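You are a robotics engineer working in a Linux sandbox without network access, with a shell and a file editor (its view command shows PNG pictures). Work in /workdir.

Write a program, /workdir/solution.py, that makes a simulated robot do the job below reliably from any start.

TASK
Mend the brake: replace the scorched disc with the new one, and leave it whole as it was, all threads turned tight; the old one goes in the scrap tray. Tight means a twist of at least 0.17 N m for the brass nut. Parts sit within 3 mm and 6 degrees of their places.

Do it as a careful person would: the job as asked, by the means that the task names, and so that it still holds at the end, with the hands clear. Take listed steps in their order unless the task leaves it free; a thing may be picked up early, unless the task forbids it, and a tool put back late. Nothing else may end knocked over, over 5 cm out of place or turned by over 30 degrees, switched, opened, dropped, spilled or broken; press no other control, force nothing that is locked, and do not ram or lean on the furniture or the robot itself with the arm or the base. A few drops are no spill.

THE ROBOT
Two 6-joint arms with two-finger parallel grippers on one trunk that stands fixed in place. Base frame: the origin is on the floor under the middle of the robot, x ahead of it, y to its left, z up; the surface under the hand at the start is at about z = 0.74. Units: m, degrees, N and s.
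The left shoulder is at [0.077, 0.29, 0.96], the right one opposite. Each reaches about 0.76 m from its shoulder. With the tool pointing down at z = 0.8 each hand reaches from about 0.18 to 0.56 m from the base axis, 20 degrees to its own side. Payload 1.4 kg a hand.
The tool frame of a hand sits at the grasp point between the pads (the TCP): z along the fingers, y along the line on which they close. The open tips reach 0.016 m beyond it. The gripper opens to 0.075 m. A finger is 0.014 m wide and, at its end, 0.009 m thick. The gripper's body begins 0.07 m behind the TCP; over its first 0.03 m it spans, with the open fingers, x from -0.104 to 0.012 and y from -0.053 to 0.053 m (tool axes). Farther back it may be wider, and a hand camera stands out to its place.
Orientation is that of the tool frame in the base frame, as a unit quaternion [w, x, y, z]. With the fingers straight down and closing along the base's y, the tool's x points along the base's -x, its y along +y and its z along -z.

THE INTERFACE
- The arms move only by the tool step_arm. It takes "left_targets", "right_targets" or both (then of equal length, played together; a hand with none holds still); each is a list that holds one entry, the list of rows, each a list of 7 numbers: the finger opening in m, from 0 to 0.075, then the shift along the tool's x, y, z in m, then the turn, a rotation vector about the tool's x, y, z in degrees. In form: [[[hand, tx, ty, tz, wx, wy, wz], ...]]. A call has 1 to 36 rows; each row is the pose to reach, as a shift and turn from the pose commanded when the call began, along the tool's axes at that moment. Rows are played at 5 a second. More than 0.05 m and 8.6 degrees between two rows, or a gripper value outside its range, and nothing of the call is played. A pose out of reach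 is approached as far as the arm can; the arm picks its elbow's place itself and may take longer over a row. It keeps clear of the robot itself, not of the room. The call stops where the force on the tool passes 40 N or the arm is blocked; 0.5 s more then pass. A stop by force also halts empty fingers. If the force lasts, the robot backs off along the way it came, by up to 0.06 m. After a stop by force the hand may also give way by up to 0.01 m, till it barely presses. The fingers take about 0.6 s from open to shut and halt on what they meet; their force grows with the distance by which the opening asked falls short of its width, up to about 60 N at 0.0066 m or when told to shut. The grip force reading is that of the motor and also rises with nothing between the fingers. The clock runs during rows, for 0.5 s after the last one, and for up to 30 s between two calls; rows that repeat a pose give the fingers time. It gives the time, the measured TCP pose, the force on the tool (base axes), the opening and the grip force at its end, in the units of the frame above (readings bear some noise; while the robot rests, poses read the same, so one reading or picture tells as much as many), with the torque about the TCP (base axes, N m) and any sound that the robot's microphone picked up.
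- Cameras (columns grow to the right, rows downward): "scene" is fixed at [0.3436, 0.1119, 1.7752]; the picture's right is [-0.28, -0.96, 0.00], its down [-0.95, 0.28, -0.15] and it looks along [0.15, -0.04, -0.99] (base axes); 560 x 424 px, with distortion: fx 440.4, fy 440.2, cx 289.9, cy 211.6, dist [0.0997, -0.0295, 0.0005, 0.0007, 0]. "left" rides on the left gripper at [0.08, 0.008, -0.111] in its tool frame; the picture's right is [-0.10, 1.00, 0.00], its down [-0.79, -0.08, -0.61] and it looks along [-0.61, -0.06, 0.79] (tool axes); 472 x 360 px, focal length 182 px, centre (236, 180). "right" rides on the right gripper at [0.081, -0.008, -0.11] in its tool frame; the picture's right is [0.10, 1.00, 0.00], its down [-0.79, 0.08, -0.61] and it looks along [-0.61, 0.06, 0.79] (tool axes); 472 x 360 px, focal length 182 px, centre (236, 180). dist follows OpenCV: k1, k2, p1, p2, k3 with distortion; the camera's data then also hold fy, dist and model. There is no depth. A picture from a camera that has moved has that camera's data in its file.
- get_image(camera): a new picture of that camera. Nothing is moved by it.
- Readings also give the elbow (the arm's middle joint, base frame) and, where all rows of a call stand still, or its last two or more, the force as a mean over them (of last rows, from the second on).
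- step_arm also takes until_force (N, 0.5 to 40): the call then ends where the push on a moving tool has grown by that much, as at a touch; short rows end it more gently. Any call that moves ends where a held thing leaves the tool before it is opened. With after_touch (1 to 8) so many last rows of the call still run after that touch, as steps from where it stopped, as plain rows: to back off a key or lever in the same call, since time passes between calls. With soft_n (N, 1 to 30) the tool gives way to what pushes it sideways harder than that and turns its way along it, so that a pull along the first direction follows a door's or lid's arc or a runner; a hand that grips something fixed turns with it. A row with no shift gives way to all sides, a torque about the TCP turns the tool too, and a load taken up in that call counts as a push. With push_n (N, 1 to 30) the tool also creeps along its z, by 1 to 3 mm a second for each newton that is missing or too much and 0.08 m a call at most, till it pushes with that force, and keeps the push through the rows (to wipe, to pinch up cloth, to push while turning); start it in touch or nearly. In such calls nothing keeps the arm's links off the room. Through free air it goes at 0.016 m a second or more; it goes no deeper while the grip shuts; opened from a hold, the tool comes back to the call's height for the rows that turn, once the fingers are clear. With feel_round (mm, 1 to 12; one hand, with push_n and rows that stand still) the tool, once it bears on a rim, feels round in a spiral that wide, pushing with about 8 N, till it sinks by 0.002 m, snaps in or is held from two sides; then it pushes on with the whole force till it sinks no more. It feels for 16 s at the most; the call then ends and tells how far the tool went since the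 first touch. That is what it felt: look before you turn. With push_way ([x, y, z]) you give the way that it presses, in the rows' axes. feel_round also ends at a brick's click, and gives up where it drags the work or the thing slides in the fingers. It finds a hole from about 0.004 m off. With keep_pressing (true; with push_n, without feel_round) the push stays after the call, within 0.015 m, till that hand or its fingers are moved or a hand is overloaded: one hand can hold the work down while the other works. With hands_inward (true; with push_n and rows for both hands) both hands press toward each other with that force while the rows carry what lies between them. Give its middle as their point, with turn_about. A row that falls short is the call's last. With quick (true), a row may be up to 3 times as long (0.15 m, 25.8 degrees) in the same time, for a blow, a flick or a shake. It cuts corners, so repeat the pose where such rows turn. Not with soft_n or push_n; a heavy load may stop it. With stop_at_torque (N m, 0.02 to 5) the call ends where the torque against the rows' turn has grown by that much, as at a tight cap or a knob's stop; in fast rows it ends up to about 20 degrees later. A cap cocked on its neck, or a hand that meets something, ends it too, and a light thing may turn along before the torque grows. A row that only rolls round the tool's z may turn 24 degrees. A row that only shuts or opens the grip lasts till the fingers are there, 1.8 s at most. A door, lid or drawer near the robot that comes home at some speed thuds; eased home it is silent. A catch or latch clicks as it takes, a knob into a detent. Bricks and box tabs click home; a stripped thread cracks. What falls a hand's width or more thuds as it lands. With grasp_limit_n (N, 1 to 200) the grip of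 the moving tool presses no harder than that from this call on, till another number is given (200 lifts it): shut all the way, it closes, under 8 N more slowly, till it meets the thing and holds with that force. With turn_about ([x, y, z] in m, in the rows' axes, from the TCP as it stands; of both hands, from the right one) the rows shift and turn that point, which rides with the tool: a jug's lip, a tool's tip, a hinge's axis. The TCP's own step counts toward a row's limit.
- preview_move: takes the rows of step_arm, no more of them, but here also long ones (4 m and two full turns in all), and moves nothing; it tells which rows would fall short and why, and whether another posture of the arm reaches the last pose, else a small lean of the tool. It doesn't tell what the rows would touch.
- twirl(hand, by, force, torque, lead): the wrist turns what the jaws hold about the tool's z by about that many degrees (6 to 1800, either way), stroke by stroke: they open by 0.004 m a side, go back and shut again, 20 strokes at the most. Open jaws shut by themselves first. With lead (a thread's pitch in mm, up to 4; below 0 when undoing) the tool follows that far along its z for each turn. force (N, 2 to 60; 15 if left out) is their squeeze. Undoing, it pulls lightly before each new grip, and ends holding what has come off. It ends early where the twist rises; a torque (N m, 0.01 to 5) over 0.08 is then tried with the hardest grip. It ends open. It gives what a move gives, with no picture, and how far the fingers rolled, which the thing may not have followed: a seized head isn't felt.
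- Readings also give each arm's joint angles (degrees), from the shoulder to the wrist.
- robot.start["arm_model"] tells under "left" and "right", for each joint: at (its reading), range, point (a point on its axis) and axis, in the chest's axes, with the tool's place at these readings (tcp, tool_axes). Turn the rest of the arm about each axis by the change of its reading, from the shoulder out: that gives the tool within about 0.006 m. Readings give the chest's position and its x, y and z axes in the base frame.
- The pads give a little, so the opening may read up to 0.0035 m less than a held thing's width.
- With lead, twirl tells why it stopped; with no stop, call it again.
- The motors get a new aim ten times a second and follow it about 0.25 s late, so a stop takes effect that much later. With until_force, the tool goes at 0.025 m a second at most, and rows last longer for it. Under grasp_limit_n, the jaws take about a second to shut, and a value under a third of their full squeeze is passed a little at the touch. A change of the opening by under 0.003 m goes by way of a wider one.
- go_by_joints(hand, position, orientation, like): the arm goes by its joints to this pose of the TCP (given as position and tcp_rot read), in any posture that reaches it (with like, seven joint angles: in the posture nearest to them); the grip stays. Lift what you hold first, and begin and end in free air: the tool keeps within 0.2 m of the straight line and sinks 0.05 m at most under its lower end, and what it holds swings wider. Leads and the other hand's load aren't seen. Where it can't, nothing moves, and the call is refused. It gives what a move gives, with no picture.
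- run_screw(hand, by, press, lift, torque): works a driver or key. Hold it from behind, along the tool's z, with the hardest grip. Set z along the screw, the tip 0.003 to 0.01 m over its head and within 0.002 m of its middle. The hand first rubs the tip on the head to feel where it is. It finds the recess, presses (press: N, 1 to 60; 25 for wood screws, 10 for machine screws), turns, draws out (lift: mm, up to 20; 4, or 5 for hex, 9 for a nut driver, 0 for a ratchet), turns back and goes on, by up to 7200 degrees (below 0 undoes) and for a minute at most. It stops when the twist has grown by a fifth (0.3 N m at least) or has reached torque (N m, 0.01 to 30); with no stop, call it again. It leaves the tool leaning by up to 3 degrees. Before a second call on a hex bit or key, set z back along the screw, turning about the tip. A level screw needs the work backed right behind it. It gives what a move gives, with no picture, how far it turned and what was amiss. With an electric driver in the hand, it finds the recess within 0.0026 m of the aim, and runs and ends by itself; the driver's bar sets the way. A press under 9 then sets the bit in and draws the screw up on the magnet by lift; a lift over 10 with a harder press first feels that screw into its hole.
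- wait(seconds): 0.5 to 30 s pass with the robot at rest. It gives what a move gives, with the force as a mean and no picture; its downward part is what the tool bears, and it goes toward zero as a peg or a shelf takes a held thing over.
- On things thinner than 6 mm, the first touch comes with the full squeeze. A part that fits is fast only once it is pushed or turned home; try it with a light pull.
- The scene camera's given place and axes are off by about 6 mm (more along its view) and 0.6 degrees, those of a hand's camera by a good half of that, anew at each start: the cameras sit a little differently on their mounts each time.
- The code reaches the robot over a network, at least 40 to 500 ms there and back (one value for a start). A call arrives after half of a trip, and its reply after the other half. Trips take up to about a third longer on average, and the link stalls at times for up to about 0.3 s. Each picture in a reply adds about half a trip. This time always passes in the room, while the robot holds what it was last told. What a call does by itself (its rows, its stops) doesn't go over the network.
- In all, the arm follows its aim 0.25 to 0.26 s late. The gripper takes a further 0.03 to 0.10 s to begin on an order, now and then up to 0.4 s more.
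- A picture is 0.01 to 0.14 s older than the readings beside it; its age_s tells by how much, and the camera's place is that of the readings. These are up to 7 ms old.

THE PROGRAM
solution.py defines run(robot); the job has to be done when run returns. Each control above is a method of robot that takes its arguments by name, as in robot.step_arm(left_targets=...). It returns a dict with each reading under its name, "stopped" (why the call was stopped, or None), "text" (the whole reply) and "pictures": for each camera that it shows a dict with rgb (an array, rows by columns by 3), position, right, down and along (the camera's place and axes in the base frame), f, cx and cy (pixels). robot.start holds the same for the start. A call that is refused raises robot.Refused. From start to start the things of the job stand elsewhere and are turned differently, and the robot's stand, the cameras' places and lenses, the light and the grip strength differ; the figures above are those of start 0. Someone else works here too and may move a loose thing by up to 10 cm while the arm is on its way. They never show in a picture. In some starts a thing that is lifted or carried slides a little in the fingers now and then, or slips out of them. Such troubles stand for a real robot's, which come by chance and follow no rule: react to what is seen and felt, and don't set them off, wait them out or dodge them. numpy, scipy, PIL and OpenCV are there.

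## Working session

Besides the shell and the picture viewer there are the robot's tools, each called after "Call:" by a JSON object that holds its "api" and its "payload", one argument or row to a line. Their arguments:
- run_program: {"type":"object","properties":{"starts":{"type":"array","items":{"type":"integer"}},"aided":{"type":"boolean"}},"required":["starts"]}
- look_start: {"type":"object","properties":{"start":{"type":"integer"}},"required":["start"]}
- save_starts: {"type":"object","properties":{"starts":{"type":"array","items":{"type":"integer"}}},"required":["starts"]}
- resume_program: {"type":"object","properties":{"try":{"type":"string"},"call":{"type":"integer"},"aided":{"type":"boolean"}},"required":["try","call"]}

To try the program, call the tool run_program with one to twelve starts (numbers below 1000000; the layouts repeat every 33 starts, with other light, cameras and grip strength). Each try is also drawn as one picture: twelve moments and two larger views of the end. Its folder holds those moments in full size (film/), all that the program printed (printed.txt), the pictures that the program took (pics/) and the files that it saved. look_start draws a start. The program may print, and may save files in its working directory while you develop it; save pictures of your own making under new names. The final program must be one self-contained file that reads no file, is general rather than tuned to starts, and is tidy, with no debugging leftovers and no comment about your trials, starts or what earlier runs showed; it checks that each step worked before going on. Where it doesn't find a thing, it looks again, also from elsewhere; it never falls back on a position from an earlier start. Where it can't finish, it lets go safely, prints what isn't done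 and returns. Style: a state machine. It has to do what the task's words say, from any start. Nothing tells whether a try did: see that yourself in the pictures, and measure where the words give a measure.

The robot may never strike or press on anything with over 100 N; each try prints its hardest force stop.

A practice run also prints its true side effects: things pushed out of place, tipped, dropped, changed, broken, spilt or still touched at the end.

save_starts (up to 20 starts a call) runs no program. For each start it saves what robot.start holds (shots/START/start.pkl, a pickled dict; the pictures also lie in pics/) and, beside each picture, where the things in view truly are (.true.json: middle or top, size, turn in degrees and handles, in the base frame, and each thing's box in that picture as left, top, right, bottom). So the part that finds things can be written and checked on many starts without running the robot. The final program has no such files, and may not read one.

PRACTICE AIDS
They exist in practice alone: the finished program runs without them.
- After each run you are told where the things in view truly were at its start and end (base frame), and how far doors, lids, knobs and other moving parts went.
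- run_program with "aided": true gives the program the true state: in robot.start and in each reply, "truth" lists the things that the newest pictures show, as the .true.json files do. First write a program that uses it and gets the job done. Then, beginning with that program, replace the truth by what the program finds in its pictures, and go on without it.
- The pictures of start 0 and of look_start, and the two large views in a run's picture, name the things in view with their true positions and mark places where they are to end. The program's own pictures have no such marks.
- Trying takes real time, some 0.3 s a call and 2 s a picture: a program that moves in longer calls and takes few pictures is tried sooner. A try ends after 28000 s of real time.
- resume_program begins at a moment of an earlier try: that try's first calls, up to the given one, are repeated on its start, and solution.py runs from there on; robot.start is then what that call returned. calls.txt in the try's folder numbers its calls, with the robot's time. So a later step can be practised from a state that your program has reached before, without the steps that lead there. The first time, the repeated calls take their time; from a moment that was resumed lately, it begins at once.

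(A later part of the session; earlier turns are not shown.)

```bash
cd /workdir; tail -n +17 $(ls -d runs/* | tail -1)/dev.txt | sed 's/truth.*| brass nut/T/' | cut -c1-220
```

```text
12    T [0.386, 0.126, 0.798] y-90.0 t0
12 look q 0.56 surprise [-0.   0.2 -0.6 -0.2 -0.4  0. ] off [-0.  -0.4  1.  -0.3  0.7 -0.7] local [ 0.4  0.8 -0.8] play 0.15
13 grip t 20.1 p [0.3851 0.1307 0.8137] [-0.4  2.4 -3.1  0.2 -0.3  0.2] F [-1.0, 1.7, 3.3] M [-0.06, 0.05, -0.02] op 0.0231 39.9 lag [ 0.4  1.2  0.3 -0.  -0.9  0.5]
14 turned t 24.7 p [0.3866 0.1264 0.8159] [ 2.8  1.2 -0.9  0.5 -1.  -0.1] F [-1.0, -1.0, -4.9] M [0.05, 0.11, -0.09] op 0.0224 37.9 lag [-0.4 -1.2 -1.4  1.  -0.4  0.6]
15    T [0.386, 0.125, 0.799] y16.0 t0
16 pull t 26.2 p [0.3833 0.1276 0.8162] [-0.6  2.4 -1.6  0.6 -0.1  0.1] F [-2.0, 0.3, -8.1] M [-0.01, -0.21, 0.0] op 0.0224 38.3 lag [-0.2 -1.8 -1.4  1.  -0.8  0.5]
18 open t 30.0 p [0.3843 0.1284 0.8154] [ 0.5  3.2 -2.4  0.7 -0.3  0.3] F [-0.1, 0.1, -0.1] M [0.03, 0.0, 0.04] op 0.0395 0.0 lag [ 0.4 -1.8 -1.4  1.2 -1.  -0.5]
19 back t 34.8 p [0.3817 0.13   0.8201] [-3.7  1.8  2.2  0.4  1.1  0.1] F [-0.4, 0.3, -2.4] M [0.02, -0.07, 0.07] op 0.0395 0.1 lag [ 0.4 -1.1 -0.5 -1.  -0.3 -0.6]
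19 real 32.69910717010498
20 grip t 36.2 p [0.3829 0.1295 0.8205] [-2.5  1.3  2.6  0.3  0.9 -0.1] F [-0.1, 0.7, 0.1] M [0.0, -0.03, 0.08] op 0.0225 39.0 lag [ 0.3 -1.1 -0.4 -0.9 -0.4 -0.4]
21 turned t 40.8 p [0.3806 0.1262 0.8204] [-3.2  1.   2.6 -0.1  0.9 -0.1] F [-1.8, 1.5, -0.4] M [-0.27, -0.03, -0.08] op 0.0225 38.5 lag [-0.1 -1.  -0.9 -0.3  0.8  0.7]
22    T [0.383, 0.126, 0.799] y137.0 t0
23 pull t 42.3 p [0.3808 0.1257 0.8208] [-3.   0.5  3.  -0.1  0.7  0.1] F [-1.4, 2.1, -1.3] M [-0.27, -0.02, -0.04] op 0.0225 38.1 lag [ 0.3 -1.4 -1.2 -0.9  0.8  0.5]
25 open t 45.3 p [0.381  0.1263 0.82  ] [-2.8  1.1  2.2 -0.1  0.8  0.1] F [0.5, -0.2, -0.5] M [-0.02, -0.04, 0.03] op 0.0397 0.1 lag [ 0.4  1.5  1.1 -1.1  0.9 -0.4]
26 back t 50.1 p [0.3836 0.1304 0.8174] [-1.8  2.2 -0.5  0.7  0.7  0.4] F [-3.5, 3.1, 0.3] M [0.02, -0.06, 0.03] op 0.0397 0.0 lag [ 0.3  0.9 -0.6 -0.2 -0.8 -0.8]
26 real 33.791876792907715
27 grip t 51.7 p [0.3829 0.1304 0.8174] [-2.6  2.2 -0.4  0.6  0.9  0.2] F [-3.3, 1.8, 0.2] M [-0.02, -0.08, 0.08] op 0.0229 39.2 lag [ 0.3  0.9 -0.6 -0.4 -0.7 -0.6]
28 turned t 56.4 p [0.3805 0.1258 0.8186] [-3.3  0.6  0.7 -0.3  0.8 -0.5] F [-0.4, 0.0, -5.2] M [-0.26, -0.1, -0.02] op 0.0229 38.9 lag [-0.2 -1.1 -1.2  0.3  0.8  0.8]
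29    T [0.383, 0.126, 0.799] y-105.0 t0
30 pull t 57.8 p [0.38   0.1258 0.8187] [-3.8  0.6  0.9 -0.2  0.9 -0. ] F [-1.7, 1.1, -8.0] M [-0.26, 0.02, -0.08] op 0.0229 38.9 lag [ 0.4 -1.5 -1.4  0.9  0.8  0.6]
32 open t 60.8 p [0.3803 0.126  0.8177] [-3.5  0.8 -0.1 -0.2  1.1  0.1] F [-0.3, -0.3, -0.5] M [-0.02, 0.02, 0.01] op 0.04 0.1 lag [ 0.4  1.1 -0.9 -1.   1.   0.6]
33 back t 65.6 p [0.3878 0.13   0.8195] [ 2.4  1.8  1.7  0.6 -0.5  0.6] F [0.0, 0.6, -2.4] M [0.02, -0.06, 0.06] op 0.04 0.0 lag [ 0.3 -1.1 -0.7  0.6 -0.8 -0.8]
33 real 26.847967386245728
34 grip t 67.2 p [0.3835 0.1301 0.8198] [-2.   1.9  1.9  0.6  0.5  0.5] F [-2.4, 0.3, 0.5] M [0.0, 0.04, 0.02] op 0.0226 39.2 lag [ 0.2 -1.1 -0.6 -0.4 -0.3 -0.8]
35 turned t 71.9 p [0.3808 0.126  0.8198] [-3.   0.8  2.   0.   0.7 -0.5] F [-1.9, -0.3, -0.3] M [-0.02, 0.09, -0.06] op 0.0226 39.5 lag [-0.2 -1.  -1.  -0.   0.8  0.8]
36    T [0.383, 0.126, 0.8] y15.0 t0
37 pull t 73.3 p [0.3807 0.126  0.82  ] [-3.1  0.9  1.2  0.   0.7  0.2] F [-2.6, 1.3, -3.6] M [-0.12, 0.05, -0.08] op 0.0226 39.3 lag [ 0.3 -1.6 -1.4  0.8  0.8  0.3]
39 open t 76.3 p [0.3807 0.126  0.8195] [-3.1  0.8  0.7  0.   0.8  0.2] F [0.3, 0.0, -0.5] M [-0.04, 0.03, -0.02] op 0.0394 0.2 lag [ 0.3  1.3 -1.3 -1.2  0.9 -0.6]
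40 back t 81.2 p [0.3889 0.1282 0.8189] [ 3.5 -0.   0.1  0.2 -0.6  0.8] F [-2.9, 1.9, 0.6] M [0.06, -0.05, 0.04] op 0.0394 0.0 lag [ 0.3  0.9 -0.6  1.  -0.8 -0.8]
40 real 27.269601345062256
41 grip t 82.7 p [0.3835 0.1285 0.8185] [-1.9  0.3 -0.3  0.3  0.7  0.3] F [-4.4, 1.8, -0.9] M [0.01, -0.03, 0.06] op 0.0227 38.3 lag [ 0.2  0.9 -0.5 -0.1 -0.2 -0.5]
42 turned t 87.4 p [0.3826 0.1268 0.8197] [-1.2  1.7  0.9 -0.1  0.4 -0.8] F [-1.2, 1.0, -4.3] M [-0.23, -0.06, -0.04] op 0.0227 39.0 lag [-0.  -1.1 -1.1  0.6  0.8  0.8]
43    T [0.383, 0.126, 0.8] y134.0 t0
44 pull t 88.8 p [0.3826 0.1267 0.8197] [-1.2  1.5  0.9 -0.1  0.4  0.3] F [-1.5, 2.2, -7.7] M [-0.27, -0.03, -0.09] op 0.0227 39.3 lag [ 0.4 -1.6 -1.4  1.   0.8  0.5]
46 open t 91.8 p [0.3824 0.127  0.819 ] [-1.4  1.8  0.2  0.   0.6  0.2] F [0.7, -0.2, -0.7] M [0.01, -0.01, 0.0] op 0.0395 0.0 lag [ 0.5  1.2 -1.3 -1.1  0.8 -0.4]
47 back t 96.7 p [0.3896 0.1259 0.8213] [ 4.2 -2.3  2.4 -0.2 -1.   0.7] F [0.1, -0.5, -2.2] M [0.03, -0.04, 0.03] op 0.0395 0.0 lag [ 0.1 -1.1 -0.6  1.  -0.8 -0.8]
47 real 30.293457984924316
48 grip t 98.2 p [0.3837 0.126  0.8214] [-1.8 -2.2  2.6 -0.1  0.4  0.5] F [-0.4, 1.0, -0.5] M [0.03, 0.04, 0.1] op 0.0229 39.5 lag [ 0.  -1.1 -0.5 -0.3 -0.1 -0.7]
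49 turned t 102.8 p [0.3838 0.1268 0.8216] [ 0.   1.6  2.8  0.2 -0.  -0.1] F [-2.4, 2.1, -3.7] M [-0.25, -0.07, -0.05] op 0.0229 39.1 lag [-0.1 -0.9 -0.9  0.4  0.4  0.8]
50    T [0.383, 0.126, 0.8] y-105.0 t0
51 pull t 104.3 p [0.3833 0.1267 0.8216] [-0.5  1.5  2.8  0.1  0.1  0.2] F [-2.8, 3.8, -6.2] M [-0.22, -0.08, -0.06] op 0.0229 38.8 lag [ 0.4 -1.3 -1.3  1.  -0.6  0.5]
53 open t 107.7 p [0.3837 0.1278 0.8207] [-0.1  2.6  1.9  0.3  0.1  0.2] F [-0.9, 0.1, -1.1] M [-0.02, 0.01, 0.0] op 0.0399 0.1 lag [ 0.5  1.5  1.  -1.1 -0.8 -0.4]
54 back t 112.5 p [0.3888 0.1257 0.8191] [ 3.4 -2.5  0.2 -0.1 -0.6  0.4] F [-3.0, 2.4, 0.0] M [0.03, -0.1, 0.05] op 0.0399 0.1 lag [ 0.1  0.9 -0.5  1.  -0.8 -0.8]
54 real 35.23938822746277
55 grip t 113.9 p [0.3834 0.1259 0.8183] [-2.1 -2.3 -0.5  0.   0.7  0.1] F [-2.4, 2.6, -0.1] M [-0.05, -0.07, 0.02] op 0.0225 39.3 lag [-0.1  0.8 -0.5 -0.1 -0.3 -0.8]
56 turned t 118.5 p [0.3841 0.1274 0.8194] [ 0.3  2.3  0.6  0.2  0.  -0.6] F [-0.2, -0.1, -4.3] M [-0.11, 0.03, -0.08] op 0.0225 39.4 lag [-0.1 -1.2 -1.   0.8  0.4  0.8]
57    T [0.383, 0.126, 0.801] y14.0 t0
58 pull t 120.0 p [0.3836 0.1268 0.8198] [-0.2  1.6 -0.   0.3  0.   0.3] F [-0.2, 3.1, -7.7] M [-0.23, 0.0, -0.04] op 0.0225 40.0 lag [ 0.4 -1.7 -1.4  1.  -0.8  0.3]
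60 open t 123.0 p [0.3837 0.1277 0.8186] [-0.1  2.6 -1.2  0.5  0.1  0.3] F [-0.3, 0.8, 0.3] M [0.0, -0.01, -0.02] op 0.0398 0.1 lag [ 0.4  1.1 -1.1 -0.8 -1.  -0.6]
61 back t 127.8 p [0.388  0.1256 0.822 ] [ 2.6 -2.6  2.2 -0.4 -0.5  0.5] F [0.0, 0.4, -1.9] M [0.0, -0.05, 0.04] op 0.0398 0.1 lag [ 0.2 -1.1 -0.5  0.9 -0.5 -0.8]
61 real 27.893452167510986
62 grip t 129.4 p [0.3835 0.1257 0.822 ] [-1.9 -2.6  2.2 -0.3  0.6  0.3] F [-0.7, 1.3, 0.1] M [0.02, -0.03, 0.04] op 0.0227 38.6 lag [ 0.1 -1.2 -0.5 -0.1 -0.  -0.7]
63 turned t 134.0 p [0.3839 0.1273 0.8222] [ 0.1  2.1  2.4  0.2 -0.2 -0.4] F [-1.4, 1.3, -3.6] M [-0.15, 0.02, -0.09] op 0.0227 37.9 lag [-0.1 -0.9 -1.1  0.6  0.3  0.8]
64    T [0.383, 0.126, 0.801] y134.0 t0
65 pull t 135.5 p [0.3836 0.1269 0.8225] [-0.2  1.8  2.7  0.2 -0.1  0.4] F [-0.3, 2.4, -8.3] M [-0.16, 0.0, -0.04] op 0.0226 38.4 lag [ 0.4 -1.3 -1.4  1.  -0.8  0.3]
67 open t 138.5 p [0.3839 0.1274 0.8217] [0.  2.2 1.8 0.5 0.2 0.2] F [0.2, 0.6, -0.3] M [0.02, 0.01, -0.01] op 0.0397 0.1 lag [ 0.4  1.3 -1.  -1.1 -0.9 -0.5]
68 back t 143.3 p [0.3883 0.1264 0.8201] [ 2.9 -1.8  0.2 -0.2 -0.4  0.7] F [-4.6, 1.6, -0.2] M [0.02, -0.04, 0.08] op 0.0397 0.1 lag [ 0.2  0.9 -0.5  1.  -0.7 -0.8]
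68 real 23.59672474861145
69 grip t 144.7 p [0.3833 0.1265 0.8201] [-2.1 -1.7  0.2 -0.1  0.7  0.6] F [-4.5, 2.3, 0.4] M [-0.06, -0.12, 0.09] op 0.0228 39.3 lag [ 0.1  0.9 -0.5 -0.  -0.2 -0.8]
70 turned t 149.3 p [0.3838 0.1269 0.821 ] [-0.   1.7  1.1  0.3 -0.1 -0.5] F [-1.0, 0.9, -4.8] M [-0.15, 0.02, -0.04] op 0.0227 39.1 lag [-0.2 -1.1 -1.1  0.8  0.3  0.8]
71    T [0.383, 0.126, 0.801] y-106.0 t0
72 pull t 150.8 p [0.3835 0.1266 0.8213] [-0.3  1.4  1.5  0.1 -0.   0. ] F [-0.2, 1.7, -6.2] M [-0.15, -0.01, -0.1] op 0.0227 38.8 lag [ 0.4 -1.4 -1.4  1.  -0.6  0.7]
74 open t 153.9 p [0.3835 0.1275 0.8204] [-0.3  2.3  0.5  0.4  0.1  0.1] F [-0.7, 0.5, -0.5] M [0.04, 0.02, -0.04] op 0.0398 0.0 lag [ 0.4  1.3 -0.9 -1.1 -0.9  0.6]
75 back t 158.7 p [0.3872 0.125  0.8211] [ 1.8 -3.2  1.2 -0.1 -0.3  0.5] F [-3.5, 2.3, 0.2] M [0.07, -0.06, 0.04] op 0.0398 0.0 lag [-0.   0.9 -0.2  0.6 -0.7 -0.8]
75 real 21.467142343521118
76 grip t 160.3 p [0.3836 0.1254 0.821 ] [-1.9 -2.8  1.2 -0.1  0.7  0.3] F [-3.0, 2.0, 0.4] M [-0.02, -0.11, 0.03] op 0.0226 39.1 lag [-0.   0.9 -0.2 -0.2 -0.2 -0.7]
77 turned t 164.9 p [0.3843 0.1274 0.8221] [ 0.5  2.2  2.3  0.6 -0.5 -0.4] F [-1.2, 1.5, -5.0] M [-0.04, 0.14, -0.09] op 0.0226 39.0 lag [-0.3 -0.8 -1.1  0.7 -0.2  0.8]
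78    T [0.383, 0.126, 0.802] y14.0 t0
79 pull t 166.4 p [0.3839 0.1269 0.8224] [ 0.1  1.7  1.6  0.5 -0.3 -0. ] F [-1.7, 2.3, -8.1] M [-0.04, -0.03, -0.06] op 0.0226 39.9 lag [-0.3 -1.4 -1.4  1.  -0.8  0.6]
81 open t 169.0 p [0.3852 0.1231 0.8216] [ 1.4 -2.1  0.8 -0.4 -0.2 -0. ] F [-3.0, 1.8, 0.4] M [0.07, 0.02, -0.03] op 0.0395 0.1 lag [-0.3  1.2 -0.7 -0.5 -0.   0.5]
82 back t 173.8 p [0.3857 0.1251 0.8229] [ 0.3 -3.1  2.  -0.6 -0.  -0.1] F [-1.3, 0.3, -1.7] M [0.02, -0.04, 0.04] op 0.0395 0.0 lag [ 0.1 -1.1 -0.7  0.6 -0.  -0.6]
82 real 22.935676336288452
83    T [0.383, 0.126, 0.802] y14.0 t0
```

```bash
cd /workdir && ls -la . src dev runs && cat src/a_head.py src/b_vision.py
```

```text
.:
total 64
drwxr-xr-x  8 agent agent  4096 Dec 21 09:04 .
drwxr-xr-x 22 root  root   4096 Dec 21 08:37 ..
drwxr-xr-x  2 agent agent  4096 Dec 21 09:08 dev
drwxr-xr-x  2 agent agent  4096 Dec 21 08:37 pics
drwxr-xr-x 12 agent agent  4096 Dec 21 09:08 runs
drwxr-xr-x 35 agent agent  4096 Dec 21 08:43 shots
-rw-r--r--  1 agent agent 26651 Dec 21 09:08 solution.py
drwxr-xr-x  2 agent agent  4096 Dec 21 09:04 src
drwxr-xr-x  3 agent agent  4096 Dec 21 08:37 start0

dev:
total 84
drwxr-xr-x 2 agent agent 4096 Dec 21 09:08 .
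drwxr-xr-x 8 agent agent 4096 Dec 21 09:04 ..
-rw-r--r-- 1 agent agent 2394 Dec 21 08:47 base.py
-rw-r--r-- 1 agent agent 1979 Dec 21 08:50 base2.py
-rw-r--r-- 1 agent agent  924 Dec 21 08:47 e1.py
-rw-r--r-- 1 agent agent 1051 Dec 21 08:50 e2.py
-rw-r--r-- 1 agent agent 1230 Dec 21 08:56 e3.py
-rw-r--r-- 1 agent agent 2242 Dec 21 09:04 e4.py
-rw-r--r-- 1 agent agent  632 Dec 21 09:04 e4b.py
-rw-r--r-- 1 agent agent 1488 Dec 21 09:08 e5.py
-rw-r--r-- 1 agent agent 3510 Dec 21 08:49 fit0.py
-rw-r--r-- 1 agent agent 1323 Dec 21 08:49 kin.py
-rw-r--r-- 1 agent agent 1382 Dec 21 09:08 log.py
-rw-r--r-- 1 agent agent  729 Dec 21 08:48 mont.py
-rw-r--r-- 1 agent agent  707 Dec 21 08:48 ov.py
-rw-r--r-- 1 agent agent 1296 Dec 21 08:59 plot.py
-rw-r--r-- 1 agent agent 1509 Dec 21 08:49 t1.py
-rw-r--r-- 1 agent agent 1055 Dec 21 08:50 t2.py
-rw-r--r-- 1 agent agent 2208 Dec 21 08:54 t3.py
-rw-r--r-- 1 agent agent 1458 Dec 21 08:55 t4.py
-rw-r--r-- 1 agent agent 2592 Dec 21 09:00 t5.py

runs:
total 48
drwxr-xr-x 12 agent agent 4096 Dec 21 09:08 .
drwxr-xr-x  8 agent agent 4096 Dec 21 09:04 ..
drwxr-xr-x  4 agent agent 4096 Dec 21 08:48 003_start14
drwxr-xr-x  4 agent agent 4096 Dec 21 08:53 004_start19
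drwxr-xr-x  4 agent agent 4096 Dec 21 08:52 004_start20
drwxr-xr-x  4 agent agent 4096 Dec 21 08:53 004_start4
drwxr-xr-x  4 agent agent 4096 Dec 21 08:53 004_start7
drwxr-xr-x  4 agent agent 4096 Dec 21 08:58 005_start14
drwxr-xr-x  4 agent agent 4096 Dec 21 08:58 005_start23
drwxr-xr-x  4 agent agent 4096 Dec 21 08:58 005_start7
drwxr-xr-x  4 agent agent 4096 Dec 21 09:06 006_start14
drwxr-xr-x  4 agent agent 4096 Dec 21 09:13 007_start14

src:
total 36
drwxr-xr-x 2 agent agent 4096 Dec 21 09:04 .
drwxr-xr-x 8 agent agent 4096 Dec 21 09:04 ..
-rw-r--r-- 1 agent agent 2486 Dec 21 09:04 a_head.py
-rw-r--r-- 1 agent agent 9907 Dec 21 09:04 b_vision.py
-rw-r--r-- 1 agent agent 9146 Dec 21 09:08 c_arm.py
"""Mend the joint brake: swap the scorched disc for the new one and close the brake again.

The hand cameras are the measuring tools. The brake's outline, fitted in their pictures, calibrates
the arms; every part is then measured in the fingers before it is set down.
"""
import cv2
import numpy as np
from scipy.optimize import least_squares
from scipy.spatial.transform import Rotation

UP = np.array([0.0, 0.0, 1.0])
TABLE = 0.74


class Trouble(Exception):
    """A step that could not be brought to its end."""


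def turn(vector):
    """Rotation matrix of a rotation vector in degrees."""
    return Rotation.from_rotvec(np.asarray(vector, float), degrees=True).as_matrix()


def turn_of(matrix):
    """Rotation vector, in degrees, of a rotation matrix."""
    return Rotation.from_matrix(matrix).as_rotvec(degrees=True)


def heading(degrees):
    return np.array([np.cos(np.radians(degrees)), np.sin(np.radians(degrees)), 0.0])


def bearing(vector):
    return float(np.degrees(np.arctan2(vector[1], vector[0])))


def wrap(degrees, period=360.0):
    return (degrees + period / 2) % period - period / 2


def norm(vector):
    return float(np.linalg.norm(vector))


def flat(vector):
    return np.array([vector[0], vector[1], 0.0])


def at_height(point, z):
    return np.array([point[0], point[1], z])


def attitude(yaw, pitch):
    """Tool axes: fingers down, leaning by pitch toward yaw, closing level and across yaw."""
    return turn(UP * yaw) @ turn([0, -pitch, 0]) @ np.diag([-1.0, 1.0, -1.0])


class Pose:
    """A place p and axes r (as columns)."""

    def __init__(self, p=(0, 0, 0), r=np.eye(3)):
        self.p, self.r = np.array(p, float), np.array(r, float)

    def __matmul__(self, other):
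        return Pose(self.p + self.r @ other.p, self.r @ other.r)

    def inverse(self):
        return Pose(-self.r.T @ self.p, self.r.T)

    def apply(self, points):
        return np.asarray(points) @ self.r.T + self.p

    def shifted(self, shift):
        return Pose(self.p + shift, self.r)

    def nudged(self, step, pivot=None):
        """Turned by step[3:] (degrees) about the pivot, then shifted by step[:3]."""
        pivot, r = self.p if pivot is None else pivot, turn(step[3:])
        return Pose(pivot + r @ (self.p - pivot) + step[:3], r @ self.r)

    def step_to(self, other):
        return np.r_[other.p - self.p, turn_of(other.r @ self.r.T)]

    def tilt(self):
        return float(np.degrees(np.arccos(np.clip(self.r[2, 2], -1, 1))))


# ---------------------------------------------------------------- seeing

FINGER = np.array([[7, 15.9, -35], [7, 11.7, -25], [7, 7.4, -15], [7, 5.7, -8], [7, 4.3, 0], [7, 2.9, 8],
                   [7, 1.5, 14.3], [7, 0, 14.3], [-5, 0, 14.3], [-12, 0, 7], [-20, 0, -3.2],
                   [-35, 0, -27.3], [-50, 0, -48.2]]) / 1000


def picture_pose(picture):
    return Pose(picture["position"], turn(turn_of(np.array([picture[k] for k in ("right", "down", "along")]).T)))


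class Shape:
    """Edges (points with tangents) and the upright solid cylinders (x, y, radius, foot, top) of a thing."""

    def __init__(self, points=np.zeros((0, 3)), tangents=np.zeros((0, 3)), solids=(), walls=()):
        self.points, self.tangents, self.solids, self.walls = points, tangents, list(solids), list(walls)

    def __add__(self, other):
        return Shape(np.vstack([self.points, other.points]), np.vstack([self.tangents, other.tangents]),
                     self.solids + other.solids, self.walls + other.walls)

    def shifted(self, shift):
        step = np.array([shift[0], shift[1], 0, shift[2], shift[2]])
        return Shape(self.points + shift, self.tangents, [s + step for s in self.solids],
                     [w + step for w in self.walls])

    def hides(self, points, eye):
        """Which of the points lie behind this thing's solids."""
        ray, hidden = eye - points, np.zeros(len(points), bool)
        a, rise = (ray[:, :2] ** 2).sum(1) + 1e-12, np.where(np.abs(ray[:, 2]) < 1e-9, 1e-9, ray[:, 2])
        for x, y, radius, foot, top in self.solids:
            out = points[:, :2] - [x, y]
            b = (out * ray[:, :2]).sum(1)
            k = b * b - a * ((out * out).sum(1) - (radius - 3e-4) ** 2)
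            root = np.sqrt(np.maximum(k, 0))
            u, v = (foot + 2e-4 - points[:, 2]) / rise, (top - 2e-4 - points[:, 2]) / rise
            enter = np.maximum(np.maximum((-b - root) / a, np.minimum(u, v)), 0)
            leave = np.minimum(np.minimum((-b + root) / a, np.maximum(u, v)), 1)
            hidden |= (k > 0) & (leave > enter)
        return hidden

    def outline(self, eye):
        """The edges seen from the eye, with the walls' silhouettes."""
        points, tangents = [self.points], [self.tangents]
        for x, y, radius, foot, top in self.walls:
            out = eye - [x, y, eye[2]]
            half = np.degrees(np.arccos(min(radius / max(norm(out), 1e-6), 1)))
            for z in np.arange(foot + 0.001, top, 0.0018):
                points.append([[x, y, z] + radius * heading(bearing(out) + way * half) for way in (-1, 1)])
                tangents.append([UP, UP])
        points, tangents = np.vstack(points), np.vstack(tangents)
        seen = ~self.hides(points, eye)
        return points[seen], tangents[seen]


def ring(radius, z, gap=0.002):
    angles = np.linspace(0, 2 * np.pi, max(12, int(2 * np.pi * radius / gap)), endpoint=False)
    c, s = np.cos(angles), np.sin(angles)
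    return Shape(np.c_[radius * c, radius * s, 0 * c + z], np.c_[-s, c, 0 * c])


def solid(radius, foot, top, wall=False):
    cylinder = np.array([0, 0, radius, foot, top])
    return Shape(solids=[cylinder], walls=[cylinder] if wall else [])


def polyline(corners, gap=0.002):
    shape = Shape()
    for a, b in zip(corners[:-1], corners[1:]):
        count = max(2, int(norm(b - a) / gap))
        shape += Shape(a + (np.arange(count)[:, None] + 0.5) / count * (b - a),
                       np.tile((b - a) / norm(b - a), (count, 1)))
    return shape


def finger_outlines(opening):
    finger = FINGER + [0, opening / 2, 0]
    return finger, finger * [1, -1, 1]


class View:
    """A picture with its camera."""

    def __init__(self, picture, pose=None):
        self.rgb, self.pose = picture["rgb"], picture_pose(picture) if pose is None else pose
        self.focal = np.array([picture["f"], picture.get("fy", picture["f"])])
        self.centre = np.array([picture["cx"], picture["cy"]]) - 0.5
        self.distortion = np.array(picture.get("dist", np.zeros(5)), float)
        self.lab = cv2.cvtColor(self.rgb.astype(np.float32) / 255, cv2.COLOR_RGB2Lab)
        self.smooth = cv2.GaussianBlur(self.lab * np.float32([1, 1.5, 1.5]), (0, 0), 0.6)
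        self.covered = np.zeros(self.rgb.shape[:2], np.uint8)

    def project(self, points, camera=None):
        camera = self.pose if camera is None else camera
        local = (points - camera.p) @ camera.r
        xy = local[..., :2] / np.maximum(local[..., 2:], 1e-3)
        if self.distortion.any():
            r2 = np.minimum((xy ** 2).sum(-1, keepdims=True), 2.0)
            xy = xy * (1 + self.distortion[0] * r2 + self.distortion[1] * r2 ** 2)
        return xy * self.focal + self.centre

    def on_level(self, pixels, z):
        """Where the pixels' rays meet the height z."""
        xy = bent = (np.asarray(pixels, float) - self.centre) / self.focal
        for _ in range(6):
            r2 = np.minimum((xy ** 2).sum(-1, keepdims=True), 2.0)
            xy = bent / (1 + self.distortion[0] * r2 + self.distortion[1] * r2 ** 2)
        rays = np.concatenate([xy, np.ones_like(xy[..., :1])], -1) @ self.pose.r.T
        return self.pose.p + rays * ((z - self.pose.p[2]) / np.minimum(rays[..., 2:], -1e-3))

    def cover_gripper(self, mount, opening):
        """Mark the pixels that the hand's own fingers and body fill."""
        for finger in finger_outlines(opening):
            root = finger[0] + np.array([0, np.sign(finger[0, 1]) * 0.012, -0.02])
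            corners = np.vstack([root, finger, [0.007, finger[-1, 1], -0.07]])
            cv2.fillPoly(self.covered, [np.round(self.project(corners, mount)).astype(np.int32)], 1)
        self.covered[int(self.project(np.array([0.007, 0, -0.056]), mount)[1]):] = 1
        self.covered = cv2.dilate(self.covered, np.ones((5, 5), np.uint8))

    def shows(self, pixels):
        height, width = self.covered.shape
        u, v = np.round(pixels[..., 0]).astype(int), np.round(pixels[..., 1]).astype(int)
        inside = (u > 2) & (u < width - 3) & (v > 2) & (v < height - 3)
        return inside & (self.covered[v.clip(0, height - 1), u.clip(0, width - 1)] == 0)

    def edges(self, pixels, normals, reach):
        """For each pixel, the offset along its normal of the likeliest edge, and that edge's strength (0 to 1)."""
        along, across = np.arange(-reach - 0.75, reach + 0.76, 0.25), normals[:, ::-1] * [-1, 1]
        profile = 0
        for side in (-0.8, 0, 0.8):
            grid = (pixels[:, None] + along[:, None] * normals[:, None] + side * across[:, None]).astype(np.float32)
            profile = profile + cv2.remap(self.smooth, grid, None, cv2.INTER_CUBIC, borderMode=cv2.BORDER_REPLICATE)
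        slope, along = np.linalg.norm(profile[:, 4:] - profile[:, :-4], axis=2) / 3, along[2:-2]
        a, b, c = slope[:, :-2], slope[:, 1:-1], slope[:, 2:]
        score = ((b >= c) & (b > a)) * b / (b + 4) * np.exp(-0.5 * (along[1:-1] / (0.8 * reach)) ** 2)
        best = np.arange(len(pixels)), score.argmax(1)
        a, b, c = a[best], b[best], c[best]
        offset = along[1:-1][best[1]] + 0.25 * np.clip(0.5 * (a - c) / np.minimum(a - 2 * b + c, -1e-6), -1, 1)
        return offset, (score[best] > 0) * b * b / (b * b + 16)

    def visible(self, shape, camera, others):
        """A shape's edge points in sight, with their pixels and normals; others are (shape, pose in its frame)."""
        points, tangents = shape.outline(camera.p)
        pixels = self.project(points, camera)
        keep = self.shows(pixels)
        for other, pose in others:
            back = pose.inverse()
            keep &= ~other.hides(back.apply(points), back.apply(camera.p))
        points, pixels = points[keep], pixels[keep]
        way = self.project(points + 1e-4 * tangents[keep], camera) - pixels
        return points, pixels, way[:, ::-1] * [1, -1] / (np.linalg.norm(way, axis=1)[:, None] + 1e-12)

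    def fit(self, shape, guess, spread, reaches=(4, 3, 2, 1.5, 1.5), pivot=None, others=()):
        """Fit a shape's pose to the edges. Spread is the guess's doubt (m, degrees) along the view's world axes.

        Returns the pose and the share of its outline that lies on edges.
        """
        spread, x, pose = np.asarray(spread, float), np.zeros(6), guess
        pivot = guess.p if pivot is None else pivot
        tiny = np.r_[1e-5, 1e-5, 1e-5, 0.01, 0.01, 0.01]
        for reach in reaches:
            back = pose.inverse()
            points, pixels, normals = self.visible(shape, back @ self.pose, [(s, back @ p) for s, p in others])
            if len(points) < 12:
                return pose, 0.0
            offset, strength = self.edges(pixels, normals, reach)
            moved = [self.project(guess.nudged(x + step, pivot).apply(points)) for step in np.diag(tiny)]
            slopes = np.stack([((m - pixels) * normals).sum(1) for m in moved], 1) * (spread / tiny)
            step = np.zeros(6)
            for scale in (0.6, 0.35, 0.2, 0.2, 0.2):
                miss = offset - slopes @ step
                weight = strength / (1 + (miss / (scale * reach)) ** 2) / max(0.8, 0.5 * reach) ** 2
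                step = np.linalg.solve(slopes.T @ (slopes * weight[:, None]) + np.eye(6),
                                       slopes.T @ (weight * offset) - x / spread)
            x = x + step * spread
            pose = guess.nudged(x, pivot)
        return pose, float(np.mean(strength * np.exp(-0.5 * ((offset - slopes @ step) / 0.5) ** 2)))


def fit_mount(picture, mount, opening):
    """The camera's true pose on the hand, from the fingers' outline in its picture."""
    view, fingers = View(picture, mount), Shape()
    for finger in finger_outlines(opening):
        fingers += polyline(finger)
    hand, quality = view.fit(fingers, Pose(), [0.0025] * 3 + [0.25] * 3, (9, 8, 6, 5, 4, 3, 2, 1.5), mount.p)
    return hand.inverse() @ mount, quality
```

```bash
cd /workdir && cat src/c_arm.py dev/log.py dev/e4.py dev/e5.py dev/mont.py
```

```text
# ---------------------------------------------------------------- the arms

class Link:
    """The robot and its newest readings."""

    def __init__(self, robot):
        self.robot, self.readings, self.text = robot, robot.start, ""

    def call(self, name, **arguments):
        reply = getattr(self.robot, name)(**arguments)
        if "left_position" in reply:
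            self.readings, self.text = reply, reply["text"].lower()
        return reply


class Arm:
    """One arm: its kinematics, its calibration, and moves that make up for the joints' friction."""

    JOINTS = [0, 1, 3, 4, 5, 6]
    FRICTION = np.array([0.28, 1.2, 0.95, 0.7, 0.55, 0.5])
    SLOWNESS = np.array([0, 0, 0, 0.9, 0.9, 0.9])
    PLAY = np.array([0.15, 0.0, 0.0, 0.0, 0.0, 0.0])

    def __init__(self, link, side):
        start, model = link.robot.start, link.robot.start["arm_model"][side]
        chest = Pose(start["chest position"], np.array(start["chest axes"]).T)
        self.link, self.side = link, side
        self.zero = np.array(model["at"])[self.JOINTS]
        self.limits = np.array(model["range"])[self.JOINTS]
        self.points = chest.apply(np.array(model["point"])[self.JOINTS])
        self.axes = np.array(model["axis"])[self.JOINTS] @ chest.r.T
        self.axes /= np.linalg.norm(self.axes, axis=1)[:, None]
        self.home = chest @ Pose(model["tcp"], turn(turn_of(np.array(model["tool_axes"]).T)))
        self.offsets, self.base, self.play = np.zeros(6), np.zeros(3), self.PLAY.copy()
        self.local = np.zeros(3)
        self.lag, self.slack = np.zeros(6), np.zeros(6)
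        self.opening = 0.075
        self.q = self.read()
        picture = start["pictures"][side]
        self.mount = self.chain(self.q).inverse() @ picture_pose(picture)
        self.views = []

    def chain(self, q, jacobian=False):
        """The tool's pose at joint angles q, as the motors would read it."""
        r, t, axes, points = np.eye(3), np.zeros(3), [], []
        for axis, point, step in zip(self.axes, self.points, turn(self.axes * (q - self.zero)[:, None])):
            axes.append(r @ axis)
            points.append(r @ point + t)
            t, r = t + r @ (point - step @ point), r @ step
        pose = Pose(t, r) @ self.home
        if not jacobian:
            return pose
        return pose, np.vstack([np.radians(np.cross(axes, pose.p - points)).T, np.transpose(axes)])

    def read(self):
        """Joint angles, sharpened by the finer reading of the tool's place."""
        q = np.array(self.link.readings[self.side + "_joint angles"])[self.JOINTS]
        pose, jacobian = self.chain(q, True)
        j, miss = jacobian[:3], self.link.readings[self.side + "_position"] - pose.p
        return q + j.T @ np.linalg.solve(j @ j.T + np.eye(3) * 2.5e-5, miss)

    def reading(self, name):
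        return np.array(self.link.readings[f"{self.side}_{name}"])

    def tool(self, q=None, slack=None):
        """Where the tool truly is."""
        q, slack = self.q if q is None else q, self.slack if slack is None else slack
        return self.chain(q + self.offsets - slack * self.play).shifted(self.base + self.local)

    def camera(self):
        return self.tool() @ self.mount

    def solve(self, goal, seed):
        """Joint angles that bring the tool truly to the goal, or None."""
        q, goal = seed + self.offsets, goal.shifted(-self.base - self.local)
        scale = np.array([1, 1, 1, 0.003, 0.003, 0.003])
        for _ in range(40):
            pose, jacobian = self.chain(q, True)
            miss, jacobian = pose.step_to(goal) * scale, jacobian * scale[:, None]
            if norm(miss) < 2e-5:
                q = q - self.offsets
                inside = np.all(q > self.limits[:, 0] + 1) and np.all(q < self.limits[:, 1] - 1)
                return q if inside else None
            step = np.linalg.solve(jacobian.T @ jacobian + 1e-9 * np.eye(6), jacobian.T @ miss)
            q += step / max(1.0, np.abs(step).max() / 15)
            q[2] = max(q[2], 20.0)
        return None

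    def path(self, poses):
        """Joint angles for a run of true poses."""
        q, run = self.q, []
        for pose in poses:
            q = self.solve(pose, q)
            if q is None:
                raise Trouble(f"the {self.side} arm does not reach {np.round(pose.p, 3)}")
            run.append(q)
        return run

    def lead(self, run):
        """Commands for a run of joint angles: each joint is led by its friction and its play."""
        q, lag, slack, commands = self.q, self.lag.copy(), self.slack.copy(), []
        link = q - slack * self.play
        for goal in run:
            way = np.where(np.abs(goal - link) > 0.04, np.sign(goal - link), 0.0)
            link = np.where(way != 0, goal, link)
            slack = np.where(way != 0, way, slack)
            lag = np.where(way != 0, way * self.FRICTION, lag)
            commands.append(link + slack * self.play + lag)
        ahead = np.diff(np.array(run + run[-1:]), axis=0) * self.SLOWNESS
        return list(commands + ahead)

    def send(self, commands, openings, **options):
        """Play joint commands as rows; returns why the call was stopped, or None."""
        begin = self.q + self.lag
        origin, rows, before, last = self.chain(begin).inverse(), [], begin, self.chain(begin)
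        for command, opening in zip(commands, openings):
            step = last.step_to(self.chain(command))
            parts = int(np.ceil(max(norm(step[:3]) / 0.047, norm(step[3:]) / 8.2, 1e-6)))
            for k in range(1, parts + 1):
                last = self.chain(before + (command - before) * k / parts)
                row = origin @ last
                rows.append([float(v) for v in (opening, *row.p, *turn_of(row.r))])
            before = command
        stopped = self.link.call("step_arm", **{self.side + "_targets": [rows]}, **options)["stopped"]
        self.opening, old = openings[-1], self.q
        self.q = self.read()
        for command in commands:
            new = np.clip(old, command - self.FRICTION, command + self.FRICTION)
            self.slack = np.clip(self.slack + (new - old) / np.maximum(self.play, 0.05), -1, 1)
            old = new
        self.lag = np.zeros(6) if stopped else commands[-1] - self.q
        return stopped

    def forget_lag(self):
        """After a move in free air no joint can trail by more than its friction."""
        self.lag = np.clip(self.lag, -1.5 * self.FRICTION, 1.5 * self.FRICTION)

    def line(self, goal, pace=0.025, start=None):
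        """Poses on the straight way to the goal."""
        start = self.tool() if start is None else start
        step = start.step_to(goal)
        count = int(np.ceil(max(norm(step[:3]) / pace, norm(step[3:]) / 7.0, 1e-6)))
        return [start.nudged(step * k / count) for k in range(1, count + 1)]

    def move(self, *goals, pace=0.025, opening=None, settle=3, **options):
        """Go through the goals on straight lines."""
        poses = [self.tool()]
        for goal in goals:
            poses += self.line(goal, pace, poses[-1])
        return self.follow(poses[1:], opening, settle, **options)

    def follow(self, poses, opening=None, settle=3, **options):
        run, stopped = self.path(poses), None
        opening = self.opening if opening is None else opening
        while run and not stopped:
            part, run = run[:20], run[20:]
            commands = self.lead(part)
            commands += [commands[-1]] * (0 if run else settle)
            stopped = self.send(commands, [opening] * len(commands), **options)
            self.forget_lag()
        return stopped

    def grip(self, opening, **options):
        command = self.q + self.lag
        self.send([command] * 2, [opening] * 2, **options)
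        return float(self.reading("opening"))

    def learn(self, seen, weight=1.0):
        """Add a measured camera pose to the calibration of joint offsets, play and base."""
        self.views.append((self.q.copy(), self.slack.copy(), seen @ self.mount.inverse(), weight))
        views = self.views[:12] + self.views[12:][-18:]
        spread = np.r_[2, 1.5, 1.5, 5, 4, 5, 0.03, 0.03, 0.03, 0.08]
        noise = np.r_[0.0008, 0.0008, 0.0008, 0.25, 0.25, 0.25]
        x, prior = np.r_[self.offsets, self.base, self.play[0]], np.r_[np.zeros(9), self.PLAY[0]]
        for _ in range(3):
            rows, misses = [np.diag(1 / spread)], [(prior - x) / spread]
            for q, slack, tool, weight in views:
                pose, jacobian = self.chain(q + x[:6] - slack * np.r_[x[9], self.PLAY[1:]], True)
                miss = pose.shifted(x[6:9]).step_to(tool) / noise
                trust = weight / np.sqrt(1 + (miss / 3) ** 2)
                rows.append(np.c_[jacobian, np.eye(6)[:, :3], -slack[0] * jacobian[:, 0]] * (trust / noise)[:, None])
                misses.append(miss * trust)
            x = x + np.linalg.lstsq(np.vstack(rows), np.concatenate(misses), rcond=None)[0]
        self.offsets, self.base, self.play[0] = x[:6], x[6:9], np.clip(x[9], 0.05, 0.3)
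        self.local = np.zeros(3)
        self.local = self.views[-1][2].p - self.tool().p


import pickle, time
np.set_printoptions(precision=4, suppress=True, linewidth=200)
LOG = []
_out = open('dev.txt', 'w')
def say(*a):
    print(len(LOG) - 1, *a, file=_out, flush=True)
_call = Link.call
def _logged(self, name, **kw):
    if not LOG: LOG.append(('start', {}, self.robot.start))
    t = time.time(); o = _call(self, name, **kw); LOG.append((name, kw, o)); o['real'] = time.time() - t
    extra = [l for l in o['text'].split('\n') if not l.startswith(('left_', 'right_', 'chest', 'clock', 'left joints', 'right joints', 'taken'))]
    if extra: say('   >>', name, ' | '.join(extra)[:600])
    return o
Link.call = _logged
def save(): pickle.dump(LOG, open('log.pkl', 'wb'))
def thing(o, name): return [t for t in o['truth'] if t['name'] == name and 'centre' in t]
def show(tag, A, goal=None):
    o = A.link.readings; h = A.side; T = A.tool()
    say(tag, 't', o['clock'], 'p', T.p, '' if goal is None else np.round(goal.step_to(T) * [1000, 1000, 1000, 1, 1, 1], 1), 'F', o[h + '_wrist_force'], 'M', o[h + '_moment'], 'op', o[h + '_opening'], o[h + '_finger_force'], 'lag', np.round(A.lag, 1))
def snap(L, cam='left'):
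    o = L.call('get_image', camera=cam)
    if 'truth' in o: say('   truth', ' | '.join(f"{t['name']} {t['centre']} y{t.get('yaw')} t{t.get('tilt')}" for t in o['truth'] if 'centre' in t and t['name'] in WATCH))
    return o
WATCH = ('brass nut',)

NUT = solid(.012, .014, .026, True) + solid(.007, 0, .014) + ring(.012, .026) + ring(.0033, .026)
BODY = solid(.048, 0, .024, True) + solid(.047, .024, .03) + ring(.048, 0, .004)
PLATE = solid(.047, 0, .006) + solid(.02, .006, .018) + ring(.047, .006, .003) + ring(.047, 0, .004) + ring(.02, .018, .003)
def whole(nuts):
    s = BODY + PLATE.shifted(UP * .039)
    for k in nuts: s = s + NUT.shifted(.039 * heading(120 * k) + UP * .045)
    return s
def look(L, A, B, shape, first=False):
    o = snap(L, A.side); v = View(o['pictures'][A.side], A.camera()); v.cover_gripper(A.mount, float(A.reading('opening')))
    piv = A.tool().p; g = B
    if first:
        m = cv2.GaussianBlur(((v.lab[..., 2] > 15) & (v.lab[..., 1] > -8)).astype(np.float32), (0, 0), 5)
        N = np.array([.039 * heading(120 * k) + UP * .066 for k in range(3)]); sp = np.array([.004, .004, .004, 2.5, 2.5, 3])
        X = np.random.default_rng(0).normal(size=(2000, 6)) * sp; sc = []
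        for x in X:
            uv = v.project(B.nudged(x, piv).apply(N)).round().astype(int); sc.append(m[uv[:, 1].clip(0, 359), uv[:, 0].clip(0, 471)].sum() - .01 * ((x / sp) ** 2).sum())
        g = B.nudged(X[np.argsort(sc)[-20:]].mean(0), piv)
    p, q = v.fit(shape, g, [.005] * 3 + [2] * 3, (7, 6, 5, 4, 3, 3, 2, 2, 1.5, 1.5), piv)
    seen = B @ p.inverse() @ v.pose; before = A.tool()
    A.learn(seen)
    say('look q %.2f' % q, 'surprise', np.round(before.step_to(seen @ A.mount.inverse()) * [1000, 1000, 1000, 1, 1, 1], 1), 'off', np.round(A.offsets, 1), 'local', np.round(A.local * 1000, 1), 'play %.2f' % A.play[0])
    return v
def setup(robot):
    L = Link(robot); A = Arm(L, 'left')
    A.mount, q = fit_mount(robot.start['pictures']['left'], A.mount, float(A.reading('opening')))
    c = np.array(thing(robot.start, 'brake body')[0]['centre']); B = Pose(at_height(c, TABLE)); az = bearing(c - A.points[0])
    for i, (du, z, yaw, pitch) in enumerate([(-.03, .88, 0, 12), (0, .855, -45, 15), (0, .855, 45, 15), (0, .855, 0, 25)]):
        G = Pose(at_height(c + du * heading(az), z), attitude(az + yaw, pitch)); A.move(G); show('view', A, G); look(L, A, B, whole(range(3)), i == 0)
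    return L, A, B, az
def run(robot):
    try: main(robot)
    finally: save()
PINCH = np.array([0, 0, .011])
def at(point, yaw, pitch):
    R = attitude(yaw, pitch); return Pose(point - R @ PINCH, R)
def arc(p0, p1, y0, y1, pitch):
    n = int(np.ceil(abs(y1 - y0) / 7.2)); return [at(p0 + (p1 - p0) * k / n, y0 + (y1 - y0) * k / n, pitch) for k in range(1, n + 1)]
def main(robot):
    L, A, B, az = setup(robot)
    n = B.apply(.039 * heading(240)); az = bearing(n - A.points[0]); pitch = 10.4; S = 60
    G = at(at_height(n, .826), az - S, pitch); A.move(G, opening=.04); show('above', A, G); look(L, A, B, whole(range(3)))
    z = .806
    G = at(at_height(n, z), az - S, pitch); A.move(G, pace=.008); show('at', A, G); look(L, A, B, whole(range(3)))
    for i in range(10):
        t0 = time.time(); p = at_height(n, z)
        A.grip(0., grasp_limit_n=40); show('grip', A, at(p, az - S, pitch))
        A.follow(arc(p, p + UP * .0008, az - S, az + S, pitch), settle=2); show('turned', A, at(p, az + S, pitch))
        o = snap(L); nz = [t for t in thing(o, 'brass nut') if norm(flat(t['centre'] - n)) < .02][0]['centre'][2]; z = nz + .008; p = at_height(n, z)
        A.move(at(p + UP * .005, az + S, pitch)); show('pull', A, at(p, az + S, pitch))
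        if A.tool().apply(PINCH)[2] > z + .0035: snap(L); break
        A.move(at(p, az + S, pitch))
        A.grip(.04); show('open', A, at(p, az + S, pitch))
        A.follow(arc(p, p, az + S, az - S, pitch), settle=3); show('back', A, at(p, az - S, pitch)); say('real', time.time() - t0)
    snap(L, 'scene')
import sys
from PIL import Image, ImageDraw
def mont(files, out, cols=3, scale=1.0, crop=None, labels=None):
    ims=[Image.open(f).convert('RGB') if isinstance(f,str) else Image.fromarray(f) for f in files]
    if crop: ims=[i.crop(crop) for i in ims]
    ims=[i.resize((int(i.width*scale),int(i.height*scale)),Image.BICUBIC) for i in ims]
    w=max(i.width for i in ims); h=max(i.height for i in ims)
    rows=(len(ims)+cols-1)//cols
    M=Image.new('RGB',(w*cols,h*rows))
    for k,i in enumerate(ims):
        l=labels[k] if labels else (files[k].split('/')[-1] if isinstance(files[k],str) else str(k))
        ImageDraw.Draw(i).text((3,3),str(l),fill=(255,0,255))
        M.paste(i,(w*(k%cols),h*(k//cols)))
    M.save(out)
```

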